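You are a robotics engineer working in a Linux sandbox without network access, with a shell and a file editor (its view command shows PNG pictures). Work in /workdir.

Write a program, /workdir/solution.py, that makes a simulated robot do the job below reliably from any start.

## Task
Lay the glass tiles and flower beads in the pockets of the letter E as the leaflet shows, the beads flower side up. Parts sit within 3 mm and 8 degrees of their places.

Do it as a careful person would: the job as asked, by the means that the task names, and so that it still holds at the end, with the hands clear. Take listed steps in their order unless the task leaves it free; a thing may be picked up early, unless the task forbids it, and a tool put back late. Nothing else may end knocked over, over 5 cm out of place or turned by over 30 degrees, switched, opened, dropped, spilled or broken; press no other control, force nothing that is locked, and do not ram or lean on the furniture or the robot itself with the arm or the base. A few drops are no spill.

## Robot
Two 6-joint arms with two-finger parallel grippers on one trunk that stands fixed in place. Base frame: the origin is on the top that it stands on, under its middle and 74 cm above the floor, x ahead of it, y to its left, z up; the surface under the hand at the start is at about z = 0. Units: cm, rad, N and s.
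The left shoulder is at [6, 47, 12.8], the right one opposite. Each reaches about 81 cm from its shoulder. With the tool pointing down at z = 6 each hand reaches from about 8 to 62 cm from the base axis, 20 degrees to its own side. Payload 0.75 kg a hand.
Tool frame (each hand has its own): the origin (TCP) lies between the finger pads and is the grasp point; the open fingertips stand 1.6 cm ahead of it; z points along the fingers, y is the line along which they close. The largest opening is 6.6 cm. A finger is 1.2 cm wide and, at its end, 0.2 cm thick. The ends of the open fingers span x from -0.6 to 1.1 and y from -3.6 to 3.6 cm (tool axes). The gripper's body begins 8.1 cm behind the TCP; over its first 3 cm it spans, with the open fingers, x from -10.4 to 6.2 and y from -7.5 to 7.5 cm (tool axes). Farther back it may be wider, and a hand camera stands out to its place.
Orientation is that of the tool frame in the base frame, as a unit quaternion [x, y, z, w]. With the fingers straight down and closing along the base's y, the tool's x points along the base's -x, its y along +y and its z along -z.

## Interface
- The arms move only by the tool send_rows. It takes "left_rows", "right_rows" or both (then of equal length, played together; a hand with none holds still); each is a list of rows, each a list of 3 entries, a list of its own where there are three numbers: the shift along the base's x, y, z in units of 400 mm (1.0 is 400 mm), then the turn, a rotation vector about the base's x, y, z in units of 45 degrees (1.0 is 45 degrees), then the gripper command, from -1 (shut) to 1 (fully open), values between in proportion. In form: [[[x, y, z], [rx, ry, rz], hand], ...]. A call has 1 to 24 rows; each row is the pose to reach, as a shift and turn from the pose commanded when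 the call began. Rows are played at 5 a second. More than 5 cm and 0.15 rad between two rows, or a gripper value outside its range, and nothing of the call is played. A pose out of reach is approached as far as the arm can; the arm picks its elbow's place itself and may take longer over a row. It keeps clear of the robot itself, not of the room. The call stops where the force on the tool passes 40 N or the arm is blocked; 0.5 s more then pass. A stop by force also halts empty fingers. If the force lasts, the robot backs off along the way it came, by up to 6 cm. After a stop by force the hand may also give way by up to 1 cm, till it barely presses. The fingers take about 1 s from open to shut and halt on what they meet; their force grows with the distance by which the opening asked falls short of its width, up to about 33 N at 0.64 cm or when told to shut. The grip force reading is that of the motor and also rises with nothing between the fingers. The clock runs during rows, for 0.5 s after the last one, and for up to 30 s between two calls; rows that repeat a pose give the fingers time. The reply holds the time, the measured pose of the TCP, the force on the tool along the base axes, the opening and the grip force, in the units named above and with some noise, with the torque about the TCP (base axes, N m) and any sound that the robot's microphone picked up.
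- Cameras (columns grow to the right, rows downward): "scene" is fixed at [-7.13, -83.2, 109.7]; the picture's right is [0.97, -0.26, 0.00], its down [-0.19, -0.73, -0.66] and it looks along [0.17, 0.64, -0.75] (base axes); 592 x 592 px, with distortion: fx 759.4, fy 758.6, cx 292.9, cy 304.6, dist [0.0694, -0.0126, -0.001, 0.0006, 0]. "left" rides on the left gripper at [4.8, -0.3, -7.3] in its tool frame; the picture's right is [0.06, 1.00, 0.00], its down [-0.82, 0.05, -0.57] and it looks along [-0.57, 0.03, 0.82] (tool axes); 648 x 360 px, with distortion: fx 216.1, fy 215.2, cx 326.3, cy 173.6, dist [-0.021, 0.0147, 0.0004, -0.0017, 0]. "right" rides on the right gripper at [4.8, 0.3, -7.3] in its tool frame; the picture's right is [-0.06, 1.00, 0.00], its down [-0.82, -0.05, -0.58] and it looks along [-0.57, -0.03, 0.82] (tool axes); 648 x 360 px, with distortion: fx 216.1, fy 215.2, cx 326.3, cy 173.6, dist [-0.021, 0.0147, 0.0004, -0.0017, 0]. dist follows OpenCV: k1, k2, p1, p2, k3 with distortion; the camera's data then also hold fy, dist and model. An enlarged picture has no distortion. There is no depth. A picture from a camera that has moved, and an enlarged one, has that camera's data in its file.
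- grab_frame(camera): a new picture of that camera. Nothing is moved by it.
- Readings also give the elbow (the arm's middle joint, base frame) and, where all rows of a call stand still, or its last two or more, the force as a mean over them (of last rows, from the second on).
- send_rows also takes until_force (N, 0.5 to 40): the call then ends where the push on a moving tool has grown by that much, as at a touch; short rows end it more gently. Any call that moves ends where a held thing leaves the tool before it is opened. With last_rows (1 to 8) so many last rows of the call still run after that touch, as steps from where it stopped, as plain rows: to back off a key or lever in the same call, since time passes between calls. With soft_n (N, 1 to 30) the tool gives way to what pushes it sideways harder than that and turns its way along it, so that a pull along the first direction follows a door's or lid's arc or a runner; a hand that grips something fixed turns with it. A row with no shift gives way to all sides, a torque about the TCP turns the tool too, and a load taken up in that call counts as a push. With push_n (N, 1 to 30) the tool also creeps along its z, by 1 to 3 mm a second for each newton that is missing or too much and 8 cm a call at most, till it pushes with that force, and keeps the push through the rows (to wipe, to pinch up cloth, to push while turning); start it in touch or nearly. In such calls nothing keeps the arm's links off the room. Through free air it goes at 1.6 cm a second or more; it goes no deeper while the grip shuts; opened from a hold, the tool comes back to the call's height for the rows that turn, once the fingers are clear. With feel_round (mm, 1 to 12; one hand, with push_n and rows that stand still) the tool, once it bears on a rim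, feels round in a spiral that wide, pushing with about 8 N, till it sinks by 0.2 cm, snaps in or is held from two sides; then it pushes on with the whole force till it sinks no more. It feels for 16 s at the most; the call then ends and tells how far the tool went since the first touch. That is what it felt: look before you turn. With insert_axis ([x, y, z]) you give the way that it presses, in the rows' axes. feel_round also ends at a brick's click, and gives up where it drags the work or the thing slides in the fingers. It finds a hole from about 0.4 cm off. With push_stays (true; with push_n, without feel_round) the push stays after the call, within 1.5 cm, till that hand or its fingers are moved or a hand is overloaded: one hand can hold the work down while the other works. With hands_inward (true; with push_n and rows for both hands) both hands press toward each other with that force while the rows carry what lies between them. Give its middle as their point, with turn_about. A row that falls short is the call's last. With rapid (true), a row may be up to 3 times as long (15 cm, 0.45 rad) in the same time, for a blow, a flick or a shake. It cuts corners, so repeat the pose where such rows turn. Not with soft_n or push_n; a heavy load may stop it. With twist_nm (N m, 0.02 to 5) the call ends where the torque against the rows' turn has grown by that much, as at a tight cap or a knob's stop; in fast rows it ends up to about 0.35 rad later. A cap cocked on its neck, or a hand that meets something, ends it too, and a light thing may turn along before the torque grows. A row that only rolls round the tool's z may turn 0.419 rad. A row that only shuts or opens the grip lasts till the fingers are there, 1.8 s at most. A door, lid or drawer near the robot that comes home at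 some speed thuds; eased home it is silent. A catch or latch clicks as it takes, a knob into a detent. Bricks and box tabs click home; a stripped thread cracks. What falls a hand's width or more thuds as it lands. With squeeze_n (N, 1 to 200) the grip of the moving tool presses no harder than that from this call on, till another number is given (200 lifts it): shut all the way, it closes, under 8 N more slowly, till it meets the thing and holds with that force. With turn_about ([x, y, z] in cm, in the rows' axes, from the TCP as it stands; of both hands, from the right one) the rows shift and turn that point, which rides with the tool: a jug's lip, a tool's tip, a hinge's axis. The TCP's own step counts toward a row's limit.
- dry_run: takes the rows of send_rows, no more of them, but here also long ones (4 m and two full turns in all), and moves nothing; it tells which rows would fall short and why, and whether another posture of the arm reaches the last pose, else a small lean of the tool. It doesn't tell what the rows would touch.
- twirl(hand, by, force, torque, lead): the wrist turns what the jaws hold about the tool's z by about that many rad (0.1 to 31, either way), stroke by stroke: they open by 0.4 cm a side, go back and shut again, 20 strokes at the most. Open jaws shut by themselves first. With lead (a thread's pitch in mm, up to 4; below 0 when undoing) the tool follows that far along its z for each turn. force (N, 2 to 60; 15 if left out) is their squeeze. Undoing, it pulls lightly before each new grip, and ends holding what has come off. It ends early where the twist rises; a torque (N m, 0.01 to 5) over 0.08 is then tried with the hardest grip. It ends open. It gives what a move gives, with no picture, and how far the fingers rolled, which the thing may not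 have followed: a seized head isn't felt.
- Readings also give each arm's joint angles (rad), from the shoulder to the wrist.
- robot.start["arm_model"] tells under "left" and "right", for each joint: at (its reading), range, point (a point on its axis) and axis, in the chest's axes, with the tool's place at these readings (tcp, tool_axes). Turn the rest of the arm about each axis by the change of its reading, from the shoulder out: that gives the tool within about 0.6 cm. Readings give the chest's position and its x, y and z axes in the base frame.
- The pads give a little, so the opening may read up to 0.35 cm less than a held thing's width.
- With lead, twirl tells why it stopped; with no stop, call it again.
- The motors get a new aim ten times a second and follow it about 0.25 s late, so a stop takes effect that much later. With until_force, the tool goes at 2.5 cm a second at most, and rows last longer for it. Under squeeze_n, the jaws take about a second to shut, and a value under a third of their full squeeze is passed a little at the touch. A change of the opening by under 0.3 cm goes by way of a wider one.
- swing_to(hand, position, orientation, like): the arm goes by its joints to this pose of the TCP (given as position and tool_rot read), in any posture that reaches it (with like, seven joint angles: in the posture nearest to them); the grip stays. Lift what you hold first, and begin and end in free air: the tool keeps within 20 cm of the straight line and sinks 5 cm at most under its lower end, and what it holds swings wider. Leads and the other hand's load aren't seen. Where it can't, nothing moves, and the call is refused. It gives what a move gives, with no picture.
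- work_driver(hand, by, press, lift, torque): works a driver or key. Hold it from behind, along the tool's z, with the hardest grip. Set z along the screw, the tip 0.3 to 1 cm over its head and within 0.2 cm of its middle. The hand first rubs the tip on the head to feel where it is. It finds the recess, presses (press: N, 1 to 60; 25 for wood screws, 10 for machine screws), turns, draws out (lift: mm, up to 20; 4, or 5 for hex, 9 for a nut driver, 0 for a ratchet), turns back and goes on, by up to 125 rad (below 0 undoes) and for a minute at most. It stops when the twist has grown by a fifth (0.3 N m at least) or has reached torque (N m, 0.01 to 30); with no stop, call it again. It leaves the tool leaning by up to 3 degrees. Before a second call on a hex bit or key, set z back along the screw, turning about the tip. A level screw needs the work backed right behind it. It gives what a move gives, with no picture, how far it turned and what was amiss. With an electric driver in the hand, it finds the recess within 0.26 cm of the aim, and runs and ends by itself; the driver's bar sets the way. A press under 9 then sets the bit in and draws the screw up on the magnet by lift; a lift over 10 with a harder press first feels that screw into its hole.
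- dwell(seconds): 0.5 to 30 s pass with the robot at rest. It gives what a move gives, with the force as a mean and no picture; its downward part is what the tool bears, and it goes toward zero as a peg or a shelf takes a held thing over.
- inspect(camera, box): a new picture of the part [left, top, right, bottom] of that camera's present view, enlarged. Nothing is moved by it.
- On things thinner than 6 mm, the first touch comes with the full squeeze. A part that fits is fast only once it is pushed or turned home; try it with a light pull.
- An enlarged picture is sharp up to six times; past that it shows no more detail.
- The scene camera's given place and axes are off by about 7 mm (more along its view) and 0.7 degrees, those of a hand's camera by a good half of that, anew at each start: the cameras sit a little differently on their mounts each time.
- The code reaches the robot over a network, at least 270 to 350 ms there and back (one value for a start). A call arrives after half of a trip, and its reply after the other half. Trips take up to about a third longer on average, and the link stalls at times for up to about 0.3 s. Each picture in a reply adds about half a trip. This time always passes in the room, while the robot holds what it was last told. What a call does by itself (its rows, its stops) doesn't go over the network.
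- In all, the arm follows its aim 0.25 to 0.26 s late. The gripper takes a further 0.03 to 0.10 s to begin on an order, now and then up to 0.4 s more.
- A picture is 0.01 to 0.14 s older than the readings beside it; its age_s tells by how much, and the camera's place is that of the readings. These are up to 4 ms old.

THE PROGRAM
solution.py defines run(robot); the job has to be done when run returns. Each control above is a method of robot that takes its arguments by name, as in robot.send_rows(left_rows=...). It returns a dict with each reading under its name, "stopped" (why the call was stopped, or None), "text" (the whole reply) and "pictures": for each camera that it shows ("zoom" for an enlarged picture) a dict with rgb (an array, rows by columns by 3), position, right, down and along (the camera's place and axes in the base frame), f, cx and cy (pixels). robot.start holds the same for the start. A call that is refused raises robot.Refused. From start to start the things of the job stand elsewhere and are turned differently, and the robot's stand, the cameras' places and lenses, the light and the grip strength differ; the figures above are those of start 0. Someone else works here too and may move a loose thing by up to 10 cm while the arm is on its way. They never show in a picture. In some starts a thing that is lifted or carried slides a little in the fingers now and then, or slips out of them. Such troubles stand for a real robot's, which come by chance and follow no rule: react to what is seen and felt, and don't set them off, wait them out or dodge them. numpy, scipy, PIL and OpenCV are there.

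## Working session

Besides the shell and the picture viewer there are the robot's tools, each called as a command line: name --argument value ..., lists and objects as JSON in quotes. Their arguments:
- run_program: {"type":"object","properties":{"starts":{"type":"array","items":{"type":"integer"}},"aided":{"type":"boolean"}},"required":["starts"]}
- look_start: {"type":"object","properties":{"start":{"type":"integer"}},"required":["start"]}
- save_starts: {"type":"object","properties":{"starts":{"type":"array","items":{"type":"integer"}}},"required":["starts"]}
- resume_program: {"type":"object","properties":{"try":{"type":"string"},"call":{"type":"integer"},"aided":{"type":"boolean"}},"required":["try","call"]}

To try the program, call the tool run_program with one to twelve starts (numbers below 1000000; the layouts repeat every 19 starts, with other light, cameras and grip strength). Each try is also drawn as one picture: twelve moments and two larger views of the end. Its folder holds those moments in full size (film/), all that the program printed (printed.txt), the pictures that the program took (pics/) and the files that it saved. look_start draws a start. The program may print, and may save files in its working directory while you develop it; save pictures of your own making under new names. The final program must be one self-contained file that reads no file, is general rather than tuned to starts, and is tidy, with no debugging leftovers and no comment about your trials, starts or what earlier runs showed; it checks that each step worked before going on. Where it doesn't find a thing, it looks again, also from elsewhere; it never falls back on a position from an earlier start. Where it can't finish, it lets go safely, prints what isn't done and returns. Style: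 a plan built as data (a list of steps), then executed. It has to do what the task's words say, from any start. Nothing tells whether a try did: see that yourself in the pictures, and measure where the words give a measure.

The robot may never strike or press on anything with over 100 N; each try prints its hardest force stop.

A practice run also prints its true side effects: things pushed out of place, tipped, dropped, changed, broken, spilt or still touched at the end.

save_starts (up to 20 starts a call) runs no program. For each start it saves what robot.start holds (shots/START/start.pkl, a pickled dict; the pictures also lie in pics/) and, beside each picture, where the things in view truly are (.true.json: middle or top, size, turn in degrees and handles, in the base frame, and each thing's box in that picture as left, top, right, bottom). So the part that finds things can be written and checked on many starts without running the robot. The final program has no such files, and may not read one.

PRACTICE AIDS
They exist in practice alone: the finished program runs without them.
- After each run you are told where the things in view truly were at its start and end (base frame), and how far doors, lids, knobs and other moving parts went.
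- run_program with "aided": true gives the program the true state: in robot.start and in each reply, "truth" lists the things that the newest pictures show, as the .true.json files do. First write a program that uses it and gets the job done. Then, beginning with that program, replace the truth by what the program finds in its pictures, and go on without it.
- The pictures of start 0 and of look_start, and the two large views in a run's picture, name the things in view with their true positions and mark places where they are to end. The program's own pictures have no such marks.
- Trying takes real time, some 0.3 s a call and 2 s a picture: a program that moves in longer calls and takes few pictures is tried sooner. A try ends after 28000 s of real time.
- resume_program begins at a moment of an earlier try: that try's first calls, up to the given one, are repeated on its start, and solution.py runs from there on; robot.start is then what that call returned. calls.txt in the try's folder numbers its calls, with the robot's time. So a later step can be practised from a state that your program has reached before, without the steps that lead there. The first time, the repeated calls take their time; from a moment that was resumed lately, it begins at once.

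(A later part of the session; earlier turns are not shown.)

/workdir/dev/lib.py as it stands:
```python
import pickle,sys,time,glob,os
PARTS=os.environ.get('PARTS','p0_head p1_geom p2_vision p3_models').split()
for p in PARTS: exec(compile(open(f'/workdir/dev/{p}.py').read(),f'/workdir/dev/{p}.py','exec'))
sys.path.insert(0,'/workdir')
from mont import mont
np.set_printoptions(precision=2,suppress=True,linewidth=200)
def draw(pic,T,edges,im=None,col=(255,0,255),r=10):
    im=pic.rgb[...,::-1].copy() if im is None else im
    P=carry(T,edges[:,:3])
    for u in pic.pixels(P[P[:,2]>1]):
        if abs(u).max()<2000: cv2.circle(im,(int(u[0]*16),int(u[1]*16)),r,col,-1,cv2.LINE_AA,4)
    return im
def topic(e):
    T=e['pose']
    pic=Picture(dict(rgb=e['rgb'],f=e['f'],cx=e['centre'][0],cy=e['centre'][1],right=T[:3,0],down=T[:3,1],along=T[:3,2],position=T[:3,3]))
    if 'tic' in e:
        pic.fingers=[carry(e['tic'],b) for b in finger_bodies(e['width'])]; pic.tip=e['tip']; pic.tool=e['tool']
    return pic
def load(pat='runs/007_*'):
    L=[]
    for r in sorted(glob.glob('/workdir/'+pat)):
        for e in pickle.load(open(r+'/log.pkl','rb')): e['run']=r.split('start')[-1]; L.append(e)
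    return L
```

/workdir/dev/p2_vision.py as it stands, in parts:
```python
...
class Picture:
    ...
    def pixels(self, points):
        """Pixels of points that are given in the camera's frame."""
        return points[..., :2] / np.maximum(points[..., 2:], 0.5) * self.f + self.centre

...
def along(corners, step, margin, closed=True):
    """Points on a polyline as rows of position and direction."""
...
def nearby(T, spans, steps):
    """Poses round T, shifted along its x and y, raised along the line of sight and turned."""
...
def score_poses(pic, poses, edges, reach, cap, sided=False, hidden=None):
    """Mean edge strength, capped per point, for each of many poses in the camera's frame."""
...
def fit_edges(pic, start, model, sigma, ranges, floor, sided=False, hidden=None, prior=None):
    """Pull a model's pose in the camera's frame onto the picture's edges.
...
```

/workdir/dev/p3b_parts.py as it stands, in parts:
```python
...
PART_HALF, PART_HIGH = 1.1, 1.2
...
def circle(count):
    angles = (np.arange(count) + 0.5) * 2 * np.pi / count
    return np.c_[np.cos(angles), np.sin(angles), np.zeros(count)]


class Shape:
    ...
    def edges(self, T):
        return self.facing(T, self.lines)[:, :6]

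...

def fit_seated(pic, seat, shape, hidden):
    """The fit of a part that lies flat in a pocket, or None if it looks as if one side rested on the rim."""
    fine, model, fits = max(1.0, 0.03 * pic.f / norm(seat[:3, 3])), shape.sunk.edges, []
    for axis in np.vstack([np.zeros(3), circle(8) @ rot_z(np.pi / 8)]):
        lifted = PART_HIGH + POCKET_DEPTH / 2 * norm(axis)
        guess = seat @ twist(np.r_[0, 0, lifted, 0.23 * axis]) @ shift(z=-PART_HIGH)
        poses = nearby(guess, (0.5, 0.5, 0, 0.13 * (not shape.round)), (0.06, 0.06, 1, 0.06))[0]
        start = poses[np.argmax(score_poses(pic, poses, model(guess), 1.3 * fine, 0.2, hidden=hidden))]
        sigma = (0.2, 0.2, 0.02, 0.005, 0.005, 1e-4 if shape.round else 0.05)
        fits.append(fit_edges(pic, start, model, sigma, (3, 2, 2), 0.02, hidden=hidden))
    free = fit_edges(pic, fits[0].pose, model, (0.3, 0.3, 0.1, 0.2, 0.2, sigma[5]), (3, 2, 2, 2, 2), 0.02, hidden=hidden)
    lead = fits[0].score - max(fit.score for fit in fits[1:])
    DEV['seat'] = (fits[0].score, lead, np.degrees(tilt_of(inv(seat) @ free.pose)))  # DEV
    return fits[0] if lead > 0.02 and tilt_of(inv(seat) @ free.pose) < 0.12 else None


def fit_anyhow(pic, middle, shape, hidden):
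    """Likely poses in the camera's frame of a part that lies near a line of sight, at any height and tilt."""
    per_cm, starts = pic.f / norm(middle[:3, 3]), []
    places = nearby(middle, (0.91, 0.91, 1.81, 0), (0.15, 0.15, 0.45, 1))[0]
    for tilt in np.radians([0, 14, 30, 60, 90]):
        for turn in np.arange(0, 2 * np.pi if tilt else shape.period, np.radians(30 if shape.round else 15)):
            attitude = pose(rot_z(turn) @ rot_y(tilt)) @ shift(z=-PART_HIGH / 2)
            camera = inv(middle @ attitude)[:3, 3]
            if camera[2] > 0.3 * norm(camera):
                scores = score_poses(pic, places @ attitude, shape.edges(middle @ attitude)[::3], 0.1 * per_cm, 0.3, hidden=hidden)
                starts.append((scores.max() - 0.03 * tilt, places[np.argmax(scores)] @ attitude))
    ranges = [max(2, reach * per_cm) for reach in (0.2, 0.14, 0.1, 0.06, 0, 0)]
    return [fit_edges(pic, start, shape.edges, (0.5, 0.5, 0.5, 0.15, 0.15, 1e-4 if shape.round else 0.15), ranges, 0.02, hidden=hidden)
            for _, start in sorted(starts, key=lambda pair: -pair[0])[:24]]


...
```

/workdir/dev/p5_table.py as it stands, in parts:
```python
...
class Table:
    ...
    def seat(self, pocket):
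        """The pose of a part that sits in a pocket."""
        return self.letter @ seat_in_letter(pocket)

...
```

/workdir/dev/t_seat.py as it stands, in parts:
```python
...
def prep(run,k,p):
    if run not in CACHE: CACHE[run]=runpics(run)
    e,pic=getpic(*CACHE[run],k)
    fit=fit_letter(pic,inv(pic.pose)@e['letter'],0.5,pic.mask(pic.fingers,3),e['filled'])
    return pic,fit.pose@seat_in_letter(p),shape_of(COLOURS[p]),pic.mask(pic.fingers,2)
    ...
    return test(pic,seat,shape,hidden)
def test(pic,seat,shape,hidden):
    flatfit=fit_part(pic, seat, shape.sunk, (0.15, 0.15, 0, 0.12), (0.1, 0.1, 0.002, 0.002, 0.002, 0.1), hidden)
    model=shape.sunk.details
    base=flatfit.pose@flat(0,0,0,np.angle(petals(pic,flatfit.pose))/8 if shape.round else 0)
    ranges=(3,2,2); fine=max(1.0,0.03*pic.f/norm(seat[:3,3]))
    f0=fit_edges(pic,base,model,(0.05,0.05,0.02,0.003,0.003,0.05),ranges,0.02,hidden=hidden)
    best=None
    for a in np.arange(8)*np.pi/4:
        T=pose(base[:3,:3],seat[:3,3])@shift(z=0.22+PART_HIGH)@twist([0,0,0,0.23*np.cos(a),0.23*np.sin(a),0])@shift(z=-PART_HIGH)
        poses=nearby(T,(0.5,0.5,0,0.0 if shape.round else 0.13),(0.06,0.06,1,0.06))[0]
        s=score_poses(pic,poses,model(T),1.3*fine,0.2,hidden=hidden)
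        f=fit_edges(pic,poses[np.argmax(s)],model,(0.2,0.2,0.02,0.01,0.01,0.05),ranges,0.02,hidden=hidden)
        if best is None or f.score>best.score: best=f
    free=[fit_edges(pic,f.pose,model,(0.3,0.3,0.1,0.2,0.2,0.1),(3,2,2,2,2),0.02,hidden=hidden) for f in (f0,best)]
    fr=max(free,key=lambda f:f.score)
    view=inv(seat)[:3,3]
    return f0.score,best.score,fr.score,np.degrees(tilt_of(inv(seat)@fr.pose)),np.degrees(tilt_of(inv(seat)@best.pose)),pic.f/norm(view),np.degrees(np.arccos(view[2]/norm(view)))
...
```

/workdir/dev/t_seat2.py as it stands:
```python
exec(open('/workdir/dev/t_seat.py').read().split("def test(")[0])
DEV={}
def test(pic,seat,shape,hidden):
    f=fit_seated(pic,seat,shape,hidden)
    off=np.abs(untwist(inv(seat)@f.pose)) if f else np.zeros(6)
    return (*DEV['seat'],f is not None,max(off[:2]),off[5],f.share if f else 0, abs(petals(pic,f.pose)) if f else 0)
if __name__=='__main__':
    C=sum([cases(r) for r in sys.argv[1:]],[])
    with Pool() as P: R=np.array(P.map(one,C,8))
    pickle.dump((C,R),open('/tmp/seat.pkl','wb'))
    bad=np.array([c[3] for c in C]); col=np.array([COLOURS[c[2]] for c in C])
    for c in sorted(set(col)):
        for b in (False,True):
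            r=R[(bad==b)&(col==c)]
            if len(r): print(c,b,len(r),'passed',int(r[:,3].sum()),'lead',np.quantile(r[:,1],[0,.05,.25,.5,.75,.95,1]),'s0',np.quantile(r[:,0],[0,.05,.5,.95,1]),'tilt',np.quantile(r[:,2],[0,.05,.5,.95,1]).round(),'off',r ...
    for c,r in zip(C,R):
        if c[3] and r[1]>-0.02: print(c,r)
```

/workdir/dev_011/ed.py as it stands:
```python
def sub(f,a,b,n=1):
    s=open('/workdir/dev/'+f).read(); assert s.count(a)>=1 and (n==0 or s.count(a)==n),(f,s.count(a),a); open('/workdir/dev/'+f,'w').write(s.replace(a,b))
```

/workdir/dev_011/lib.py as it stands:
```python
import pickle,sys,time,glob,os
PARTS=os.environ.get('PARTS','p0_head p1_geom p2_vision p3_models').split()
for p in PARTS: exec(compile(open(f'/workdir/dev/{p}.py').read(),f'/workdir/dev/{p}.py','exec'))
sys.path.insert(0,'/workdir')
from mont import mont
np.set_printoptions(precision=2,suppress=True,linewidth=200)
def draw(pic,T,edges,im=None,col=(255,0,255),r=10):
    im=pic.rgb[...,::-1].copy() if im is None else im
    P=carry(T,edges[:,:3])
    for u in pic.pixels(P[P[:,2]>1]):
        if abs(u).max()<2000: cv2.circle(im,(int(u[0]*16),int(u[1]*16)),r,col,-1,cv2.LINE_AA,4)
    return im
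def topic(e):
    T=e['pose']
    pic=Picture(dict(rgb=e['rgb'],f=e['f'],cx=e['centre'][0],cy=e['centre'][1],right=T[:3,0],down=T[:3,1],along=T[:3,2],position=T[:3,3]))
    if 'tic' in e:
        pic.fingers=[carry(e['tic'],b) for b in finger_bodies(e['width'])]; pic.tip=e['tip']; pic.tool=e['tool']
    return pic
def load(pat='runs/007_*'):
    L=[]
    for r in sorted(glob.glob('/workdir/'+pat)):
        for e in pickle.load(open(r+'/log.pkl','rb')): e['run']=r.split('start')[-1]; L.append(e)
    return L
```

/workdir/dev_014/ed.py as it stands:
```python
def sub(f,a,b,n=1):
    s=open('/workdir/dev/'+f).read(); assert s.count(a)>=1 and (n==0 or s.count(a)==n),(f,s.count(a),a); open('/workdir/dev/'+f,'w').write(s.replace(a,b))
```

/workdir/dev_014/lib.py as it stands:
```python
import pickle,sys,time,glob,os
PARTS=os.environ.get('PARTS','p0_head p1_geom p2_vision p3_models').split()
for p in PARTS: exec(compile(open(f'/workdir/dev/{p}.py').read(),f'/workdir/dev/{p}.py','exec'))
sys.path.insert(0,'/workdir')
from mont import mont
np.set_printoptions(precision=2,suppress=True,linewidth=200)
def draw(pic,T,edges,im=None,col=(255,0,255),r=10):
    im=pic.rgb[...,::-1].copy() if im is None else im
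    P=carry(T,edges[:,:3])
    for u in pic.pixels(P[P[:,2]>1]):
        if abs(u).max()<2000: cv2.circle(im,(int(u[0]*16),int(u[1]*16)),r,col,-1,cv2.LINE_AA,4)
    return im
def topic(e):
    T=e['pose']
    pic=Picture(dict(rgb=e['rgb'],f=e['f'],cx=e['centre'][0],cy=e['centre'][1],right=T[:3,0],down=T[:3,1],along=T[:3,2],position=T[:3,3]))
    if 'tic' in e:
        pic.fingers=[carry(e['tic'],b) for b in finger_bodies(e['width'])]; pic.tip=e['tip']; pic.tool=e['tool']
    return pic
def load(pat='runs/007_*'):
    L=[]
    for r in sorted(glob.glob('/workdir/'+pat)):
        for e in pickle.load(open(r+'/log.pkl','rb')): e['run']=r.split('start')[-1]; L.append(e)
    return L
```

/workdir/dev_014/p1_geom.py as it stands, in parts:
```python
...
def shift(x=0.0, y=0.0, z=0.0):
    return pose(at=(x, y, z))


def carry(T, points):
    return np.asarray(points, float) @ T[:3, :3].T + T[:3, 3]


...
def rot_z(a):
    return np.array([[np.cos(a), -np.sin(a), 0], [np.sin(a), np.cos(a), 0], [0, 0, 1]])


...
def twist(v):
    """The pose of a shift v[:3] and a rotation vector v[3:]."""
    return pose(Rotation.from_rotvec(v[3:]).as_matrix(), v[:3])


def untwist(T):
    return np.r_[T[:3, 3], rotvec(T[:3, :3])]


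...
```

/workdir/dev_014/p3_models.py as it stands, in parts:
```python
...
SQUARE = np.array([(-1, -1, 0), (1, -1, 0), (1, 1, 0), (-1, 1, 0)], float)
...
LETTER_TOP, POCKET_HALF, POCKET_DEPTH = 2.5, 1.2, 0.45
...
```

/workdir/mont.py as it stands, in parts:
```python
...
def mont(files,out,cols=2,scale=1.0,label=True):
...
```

```bash
cd /workdir && python3 - <<'EOF'
import pickle,numpy as np,collections
np.set_printoptions(precision=2,suppress=True)
C,R=pickle.load(open('/tmp/seat.pkl','rb'))
D=collections.defaultdict(list)
for c,r in zip(C,R):
    if not c[3]: D[c[0],c[2]].append((c[1],round(r[0],2),round(r[1],2)))
for k,v in D.items():
    if min(x[2] for x in v)<=0.02: print(k,[tuple(map(float,x)) for x in v][:8])
EOF
python3 dev/show.py 014_start0 3 0.85 $(grep -E "SEATED. \([135], [01]\) white" runs/014_start0/log.txt | awk '{print substr($2,2)"r"}' | uniq | head -6)
```

```text
('015_start4', (0, 0)) [(33.0, 0.86, 0.2), (569.0, 0.79, 0.19), (589.0, 0.74, 0.12), (601.0, 0.82, 0.18), (607.0, 0.56, -0.11), (682.0, 0.81, 0.2), (747.0, 0.82, 0.15)]
('015_start4', (6, 0)) [(97.0, 0.53, -0.09), (575.0, 0.77, 0.11), (594.0, 0.69, 0.12), (629.0, 0.8, 0.17), (684.0, 0.82, 0.13), (749.0, 0.86, 0.2)]
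('015_start4', (4, 0)) [(199.0, 0.64, 0.02), (569.0, 0.76, 0.02), (589.0, 0.67, -0.09), (601.0, 0.72, 0.01), (607.0, 0.74, 0.02), (682.0, 0.74, 0.02), (747.0, 0.74, 0.01)]
('015_start4', (3, 1)) [(375.0, 0.77, 0.2), (569.0, 0.67, 0.07), (589.0, 0.66, 0.06), (601.0, 0.63, 0.05), (607.0, 0.63, 0.06), (682.0, 0.66, 0.02), (747.0, 0.64, 0.04)]
('015_start4', (3, 2)) [(628.0, 0.8, 0.19), (682.0, 0.71, 0.05), (747.0, 0.64, -0.01)]
('015_start2', (0, 1)) [(104.0, 0.73, 0.06), (432.0, 0.57, -0.03), (442.0, 0.83, 0.23), (504.0, 0.55, -0.02), (510.0, 0.82, 0.24), (538.0, 0.79, 0.2), (579.0, 0.81, 0.22)]
('015_start2', (0, 2)) [(432.0, 0.73, 0.04), (438.0, 0.88, 0.16), (442.0, 0.84, 0.18), (504.0, 0.71, -0.0), (510.0, 0.85, 0.19), (538.0, 0.85, 0.16), (579.0, 0.84, 0.15)]
('014_start0', (6, 2)) [(69.0, 0.82, 0.02), (204.0, 0.83, 0.13)]
('014_start0', (0, 3)) [(149.0, 0.78, 0.23), (205.0, 0.61, 0.01)]
('014_start0', (3, 1)) [(192.0, 0.78, 0.14), (203.0, 0.39, -0.11), (206.0, 0.41, -0.22)]
('014_start0', (5, 0)) [(201.0, 0.74, 0.17), (203.0, 0.58, -0.03)]
('014_start6', (0, 2)) [(32.0, 0.79, 0.17), (182.0, 0.41, -0.02)]
('014_start6', (3, 2)) [(43.0, 0.68, 0.09), (183.0, 0.53, -0.07), (184.0, 0.75, 0.15)]
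('014_start6', (6, 0)) [(53.0, 0.74, 0.09), (184.0, 0.64, 0.02)]
('014_start6', (6, 2)) [(65.0, 0.71, 0.07), (184.0, 0.61, -0.02)]
('014_start6', (2, 0)) [(83.0, 0.68, 0.09), (84.0, 0.62, 0.02), (182.0, 0.41, -0.11)]
('014_start6', (0, 3)) [(137.0, 0.67, 0.1), (182.0, 0.23, -0.07), (183.0, 0.78, 0.26)]
('014_start6', (1, 0)) [(160.0, 0.61, 0.03), (182.0, 0.28, -0.39), (183.0, 0.76, 0.19)]
('014_start6', (5, 0)) [(181.0, 0.72, 0.14), (183.0, 0.58, -0.02)]
('014_start12', (6, 0)) [(62.0, 0.75, 0.15), (218.0, 0.52, 0.02)]
('014_start12', (6, 2)) [(74.0, 0.64, 0.12), (218.0, 0.58, -0.09)]
('014_start12', (4, 0)) [(116.0, 0.51, -0.13), (217.0, 0.59, -0.01)]
('014_start12', (3, 3)) [(149.0, 0.45, -0.11), (150.0, 0.55, 0.01), (218.0, 0.78, 0.28)]
('014_start12', (1, 0)) [(189.0, 0.82, 0.17), (216.0, 0.43, -0.16)]
('014_start12', (5, 0)) [(215.0, 0.57, -0.04), (217.0, 0.51, -0.07)]
```

View /workdir/pics/v.png

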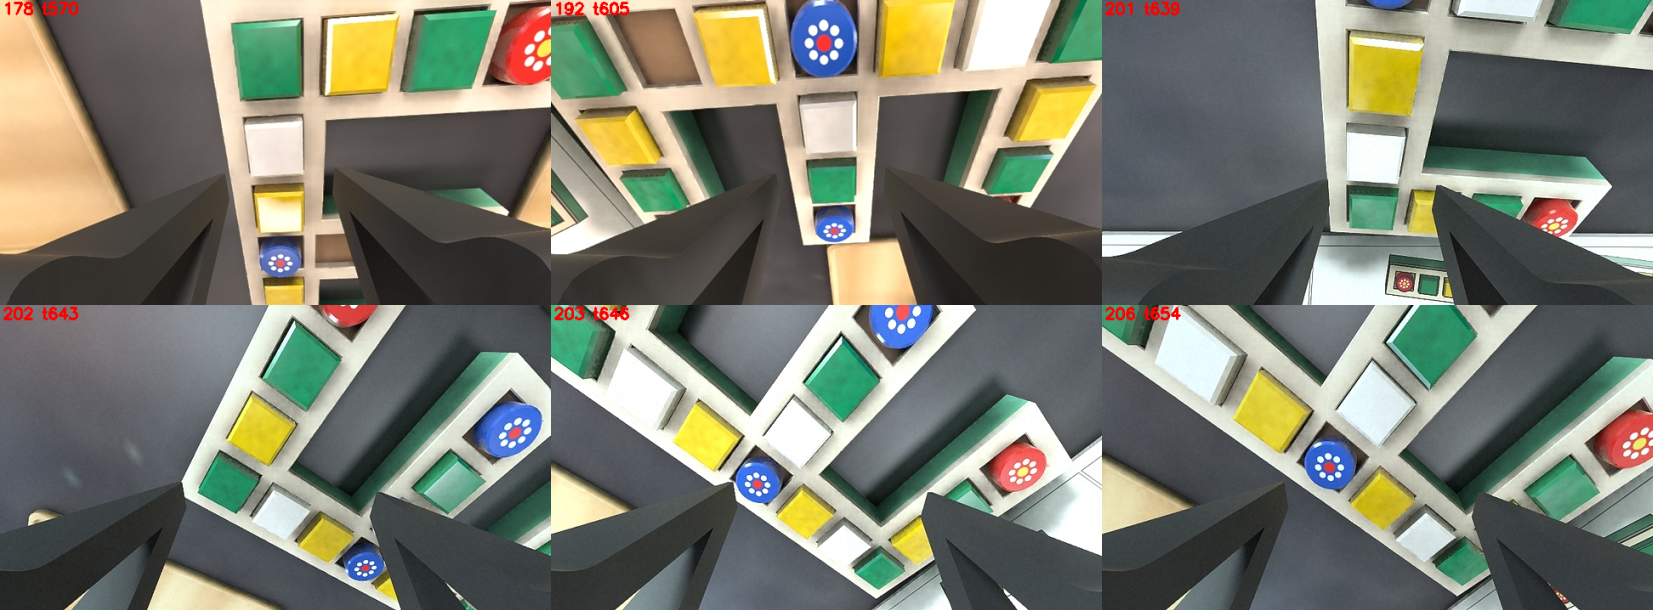

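```bash
cd /workdir && cat > /tmp/v.py <<'EOF'
exec(open('/workdir/dev/t_seat.py').read().split("def test(")[0])
DEV={}
src=open('/workdir/dev/p3b_parts.py').read(); src=src[src.index('def fit_seated'):src.index('def fit_anyhow')].replace("    return fits[0] if","    return fits\n    return fits[0] if"); exec(src)
ims=[]
for run,k,p in [('014_start0',206,(3,1)),('014_start12',215,(5,0)),('014_start12',116,(4,0)),('014_start12',149,(3,3)),('015_start4',97,(6,0)),('014_start6',182,(1,0))]:
    pic,seat,shape,hidden=prep(run,k,p); fits=fit_seated(pic,seat,shape,hidden); b=max(fits[1:],key=lambda f:f.score)
    u=pic.pixels(carry(seat,[0,0,1])).astype(int); S=3
    big=cv2.resize(cv2.copyMakeBorder(pic.rgb[...,::-1],100,100,100,100,0)[u[1]+45:u[1]+155,u[0]+45:u[0]+155],None,fx=S,fy=S,interpolation=cv2.INTER_CUBIC)
    for T,e in ((seat,along(SQUARE*POCKET_HALF+[0,0,POCKET_DEPTH],0.15,0)),(fits[0].pose,shape.sunk.edges(fits[0].pose)),(b.pose,shape.sunk.edges(b.pose))):
        im=big.copy()
        for q in (pic.pixels(carry(T,e[:,:3]))-u+55.5)*S-0.5: cv2.circle(im,(int(q[0]*16),int(q[1]*16)),16,(255,0,255),-1,cv2.LINE_AA,4)
        ims.append(im)
    print(run,k,p,fits[0].score,b.score,untwist(inv(seat)@fits[0].pose),untwist(inv(seat)@b.pose))
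mont(ims,'/workdir/pics/v.png',6,0.85)
EOF
python3 /tmp/v.py
```

```text
014_start0 206 (3, 1) 0.4086955923421168 0.6312188213207535 [ 0.16  0.12 -0.    0.    0.    0.01] [ 0.27  0.21  0.27  0.16 -0.16  0.01]
014_start12 215 (5, 0) 0.5692959774767057 0.609613543790755 [ 0.13  0.04  0.   -0.    0.    0.  ] [ 0.21  0.03  0.24  0.17 -0.16 -0.02]
014_start12 116 (4, 0) 0.5051790954476368 0.6315110119363935 [-0.02 -0.03 -0.    0.    0.   -0.  ] [ 0.26  0.    0.26 -0.   -0.23  0.01]
014_start12 149 (3, 3) 0.4487044581687915 0.5582941508762929 [ 0.09 -0.06 -0.   -0.    0.    0.  ] [ 0.02  0.18  0.22  0.16  0.16 -0.  ]
015_start4 97 (6, 0) 0.5279935164210259 0.618066262440089 [0.1  0.04 0.   0.   0.   0.01] [-0.06  0.21  0.24  0.16  0.16 -0.01]
014_start6 182 (1, 0) 0.27800595227924507 0.6671069984688741 [ 0.31  0.04 -0.    0.   -0.   -0.08] [-0.27  0.02  0.13 -0.   -0.23  0.01]
```

View /workdir/pics/v.png

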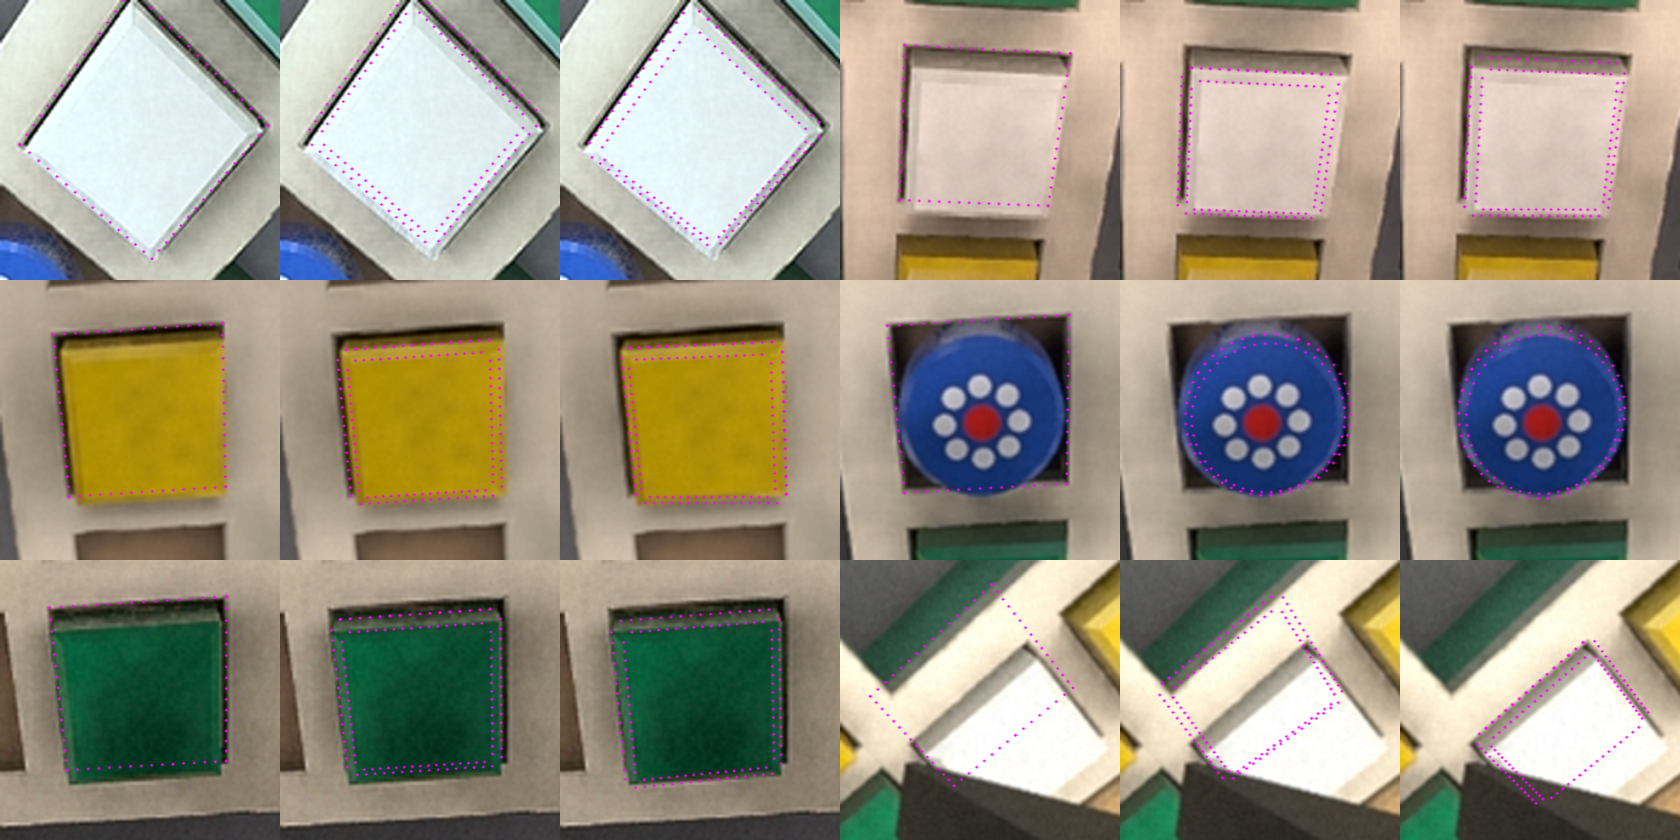

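```bash
cd /workdir && python3 - <<'EOF'
s=open('dev/p3b_parts.py').read()
a,b=s.index('def fit_seated'),s.index('def fit_anyhow')
s=s[:a]+'''def fit_seated(pic, seat, shape, hidden):
    """The fit of a part that lies flat in a pocket, or None if it looks as if one side rested on the rim."""
    fine, model, turning = max(1.0, 0.03 * pic.f / norm(seat[:3, 3])), shape.sunk.edges, not shape.round
    sigma, tilted = (0.1, 0.1, 0.03, 0.005, 0.005, 0.05 if turning else 1e-4), []
    for angle in np.arange(8) * np.pi / 4:
        guess = seat @ twist([0, 0, PART_HIGH + POCKET_DEPTH / 2, *0.23 * rot_z(angle)[0]]) @ shift(z=-PART_HIGH)
        poses = nearby(guess, (0.5, 0.5, 0, 0.13 * turning), (0.06, 0.06, 1, 0.06))[0]
        tilted.append(poses[np.argmax(score_poses(pic, poses, model(guess), 1.3 * fine, 0.2, hidden=hidden))])
    lying = nearby(seat, (0.08, 0.08, 0, 0.05 * turning), (0.07, 0.07, 1, 0.04))[0]
    lying, tilted = (max((fit_edges(pic, start, model, sigma, (2, 2, 2), 0.02, hidden=hidden) for start in starts),
                         key=lambda fit: fit.score) for starts in (lying, tilted))
    DEV['seat'] = (lying.score, lying.score - tilted.score, 0)  # DEV
    return lying if lying.score > tilted.score + 0.02 else None


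'''+s[b:]
open('dev/p3b_parts.py','w').write(s)
EOF
cat >> dev/t_seat2.py <<'EOF'
    import collections
    D=collections.defaultdict(list)
    for c,r in zip(C,R):
        if not c[3]: D[c[0],c[2]].append((c[1],round(float(r[0]),2),round(float(r[1]),2)))
    for k,v in D.items():
        if min(x[2] for x in v)<=0.02: print(k,v[:7])
EOF
time python3 dev/t_seat2.py 015_start4 015_start2 014_start0 014_start6 014_start12
```

```text
blue False 34 passed 33 lead [0.01 0.06 0.12 0.16 0.2  0.29 0.31] s0 [0.55 0.62 0.71 0.8  0.8 ] tilt [0. 0. 0. 0. 0.] off 0.08
blue True 16 passed 0 lead [-0.24 -0.23 -0.22 -0.21 -0.18 -0.16 -0.16] s0 [0.42 0.44 0.52 0.56 0.59] tilt [0. 0. 0. 0. 0.] off 0.0
green False 84 passed 76 lead [-0.1  -0.06  0.08  0.13  0.19  0.26  0.32] s0 [0.33 0.61 0.76 0.88 0.93] tilt [0. 0. 0. 0. 0.] off 0.09
green True 40 passed 0 lead [-0.35 -0.34 -0.29 -0.17 -0.06 -0.02  0.01] s0 [0.37 0.4  0.51 0.62 0.64] tilt [0. 0. 0. 0. 0.] off 0.0
red False 38 passed 33 lead [-0.16 -0.1   0.13  0.21  0.24  0.3   0.35] s0 [0.2  0.4  0.73 0.82 0.86] tilt [0. 0. 0. 0. 0.] off 0.12
red True 6 passed 0 lead [-0.3  -0.29 -0.29 -0.23 -0.16 -0.09 -0.07] s0 [0.34 0.34 0.38 0.54 0.58] tilt [0. 0. 0. 0. 0.] off 0.0
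white False 34 passed 32 lead [-0.29  0.01  0.1   0.14  0.17  0.19  0.2 ] s0 [0.38 0.57 0.73 0.86 0.86] tilt [0. 0. 0. 0. 0.] off 0.08
white True 19 passed 0 lead [-0.49 -0.47 -0.31 -0.16 -0.13 -0.09 -0.07] s0 [0.37 0.4  0.52 0.56 0.59] tilt [0. 0. 0. 0. 0.] off 0.0
yellow False 80 passed 73 lead [-0.12 -0.02  0.06  0.1   0.14  0.18  0.27] s0 [0.31 0.58 0.75 0.83 0.86] tilt [0. 0. 0. 0. 0.] off 0.1
yellow True 3 passed 0 lead [-0.22 -0.22 -0.21 -0.2  -0.16 -0.14 -0.13] s0 [0.36 0.37 0.44 0.53 0.53] tilt [0. 0. 0. 0. 0.] off 0.0
('015_start2', 437, (0, 0), True) [ 0.55 -0.02  0.    0.    0.    0.    0.    0.  ]
('015_start2', 444, (6, 2), True) [0.59 0.01 0.   0.   0.   0.   0.   0.  ]
('015_start2', 447, (0, 0), True) [0.57 0.01 0.   0.   0.   0.   0.   0.  ]
('015_start4', (4, 0)) [(199, 0.64, 0.01), (569, 0.78, 0.04), (589, 0.77, 0.01), (601, 0.73, 0.02), (607, 0.77, 0.05), (682, 0.75, 0.02), (747, 0.76, 0.04)]
('015_start4', (3, 2)) [(628, 0.8, 0.2), (682, 0.71, 0.03), (747, 0.64, -0.02)]
('015_start2', (0, 1)) [(104, 0.74, 0.07), (432, 0.57, -0.04), (442, 0.84, 0.23), (504, 0.56, -0.02), (510, 0.83, 0.27), (538, 0.8, 0.23), (579, 0.82, 0.23)]
('015_start2', (0, 3)) [(199, 0.71, 0.26), (432, 0.4, -0.1), (433, 0.83, 0.2), (442, 0.81, 0.35), (504, 0.36, -0.09), (505, 0.86, 0.21), (510, 0.82, 0.3)]
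('015_start2', (0, 2)) [(432, 0.63, -0.07), (438, 0.88, 0.16), (442, 0.85, 0.19), (504, 0.61, -0.1), (510, 0.86, 0.19), (538, 0.86, 0.16), (579, 0.85, 0.15)]
('014_start0', (0, 3)) [(149, 0.78, 0.23), (205, 0.62, 0.02)]
('014_start0', (6, 3)) [(159, 0.45, -0.16), (160, 0.71, 0.18), (203, 0.73, 0.24)]
('014_start0', (5, 0)) [(201, 0.74, 0.18), (203, 0.59, -0.01)]
('014_start6', (0, 2)) [(32, 0.79, 0.18), (182, 0.33, -0.1)]
('014_start6', (3, 2)) [(43, 0.68, 0.09), (183, 0.53, -0.07), (184, 0.75, 0.15)]
('014_start6', (6, 0)) [(53, 0.75, 0.09), (184, 0.64, 0.02)]
('014_start6', (6, 2)) [(65, 0.72, 0.09), (184, 0.61, -0.02)]
('014_start6', (0, 1)) [(74, 0.75, 0.1), (182, 0.32, -0.12)]
('014_start6', (2, 0)) [(83, 0.68, 0.09), (84, 0.64, 0.05), (182, 0.31, -0.12)]
('014_start6', (0, 3)) [(137, 0.69, 0.13), (182, 0.2, -0.1), (183, 0.8, 0.28)]
('014_start6', (1, 0)) [(160, 0.66, 0.07), (182, 0.38, -0.29), (183, 0.76, 0.18)]
('014_start12', (6, 2)) [(74, 0.64, 0.12), (218, 0.58, -0.09)]
('014_start12', (4, 0)) [(116, 0.6, -0.04), (217, 0.7, 0.1)]
('014_start12', (3, 3)) [(149, 0.69, 0.13), (150, 0.55, 0.01), (218, 0.8, 0.3)]
real	0m46.669s
user	1m21.219s
sys	0m11.113s
```

```bash
cd /workdir && ls && wc -l dev/p*.py && cat build.py && cat dev/ed.py && cat dev/p0_head.py dev/p1_geom.py
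```

```text
a1.py
a2.py
a3.py
a4.py
a5.py
build.py
dev
dev_011
dev_014
drift.py
m1.py
mont.py
pics
push.py
rep.py
runs
shots
solution.py
start0
swings.py
   14 dev/p0_head.py
   76 dev/p1_geom.py
  137 dev/p2_vision.py
  110 dev/p3_models.py
  269 dev/p3b_parts.py
  228 dev/p4_arm.py
  228 dev/p5_table.py
  618 dev/p6_job.py
   45 dev/p9_dev.py
   37 dev/probe_fr.py
 1762 total
import sys,re
final='final' in sys.argv
parts='p0_head p1_geom p2_vision p3_models p3b_parts p4_arm p5_table p6_job'.split()
text='\n\n\n'.join(open(f'/workdir/dev/{p}.py').read().strip('\n') for p in parts)+'\n'
if final:
    text=''.join(l for l in text.splitlines(True) if not l.rstrip().endswith('# DEV'))
else:
    text+=open('/workdir/dev/p9_dev.py').read()
    for a in sys.argv[1:]:
        if a.endswith('.py'): text+='\n'+open(a).read()
compile(text,'solution.py','exec')
open('/workdir/solution.py','w').write(text)
print(len(text.splitlines()),'lines')
def sub(f,a,b,n=1):
    f='/workdir/dev/'+f+('' if f.endswith('.py') else '.py')
    s=open(f).read(); assert s.count(a)>=1 and (n==0 or s.count(a)==n),(f,s.count(a),a); open(f,'w').write(s.replace(a,b))
"""Lay the tiles and flower beads into the pockets of the letter E.

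Lengths are in cm, angles in rad, and poses are 4 x 4 matrices.
"""
from collections import namedtuple
from functools import lru_cache, partial
from itertools import product

import cv2
import numpy as np
from numpy.linalg import inv, norm
from scipy.optimize import least_squares, linear_sum_assignment
from scipy.spatial.transform import Rotation


# ------------------------------------------------------------------ geometry

def pose(rot=np.eye(3), at=(0, 0, 0)):
    T = np.eye(4)
    T[:3, :3], T[:3, 3] = rot, at
    return T


def shift(x=0.0, y=0.0, z=0.0):
    return pose(at=(x, y, z))


def carry(T, points):
    return np.asarray(points, float) @ T[:3, :3].T + T[:3, 3]


def rot_y(a):
    return np.array([[np.cos(a), 0, np.sin(a)], [0, 1, 0], [-np.sin(a), 0, np.cos(a)]])


def rot_z(a):
    return np.array([[np.cos(a), -np.sin(a), 0], [np.sin(a), np.cos(a), 0], [0, 0, 1]])


def rotvec(R):
    return Rotation.from_matrix(R).as_rotvec()


def twist(v):
    """The pose of a shift v[:3] and a rotation vector v[3:]."""
    return pose(Rotation.from_rotvec(v[3:]).as_matrix(), v[:3])


def untwist(T):
    return np.r_[T[:3, 3], rotvec(T[:3, :3])]


def wrap(a, period=2 * np.pi):
    return (a + period / 2) % period - period / 2


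def yaw_of(T):
    return np.arctan2(-T[0, 1], T[1, 1])


def tilt_of(T):
    return np.arccos(np.clip(T[2, 2], -1, 1))


def flat(x, y, z, yaw):
    return pose(rot_z(yaw), (x, y, z))


def level(T, z=None):
    return flat(T[0, 3], T[1, 3], T[2, 3] if z is None else z, yaw_of(T))


def apart(a, b):
    """The level distance between two poses."""
    return norm((a - b)[:2, 3])


def turned_like(T, yaw, period):
    """The same pose of a symmetric thing, with its frame turned as near as can be to a yaw."""
    return T @ flat(0, 0, 0, period * np.round(wrap(yaw - yaw_of(T)) / period))


def pointing(at, yaw, lean=0.0):
    """A hand pointing down; with a lean it points towards its yaw and away from its camera."""
    return pose(rot_z(yaw) @ rot_y(np.pi - lean), at)


def grid(*axes):
    return np.stack(np.meshgrid(*axes, indexing='ij'), -1).reshape(-1, len(axes))
```

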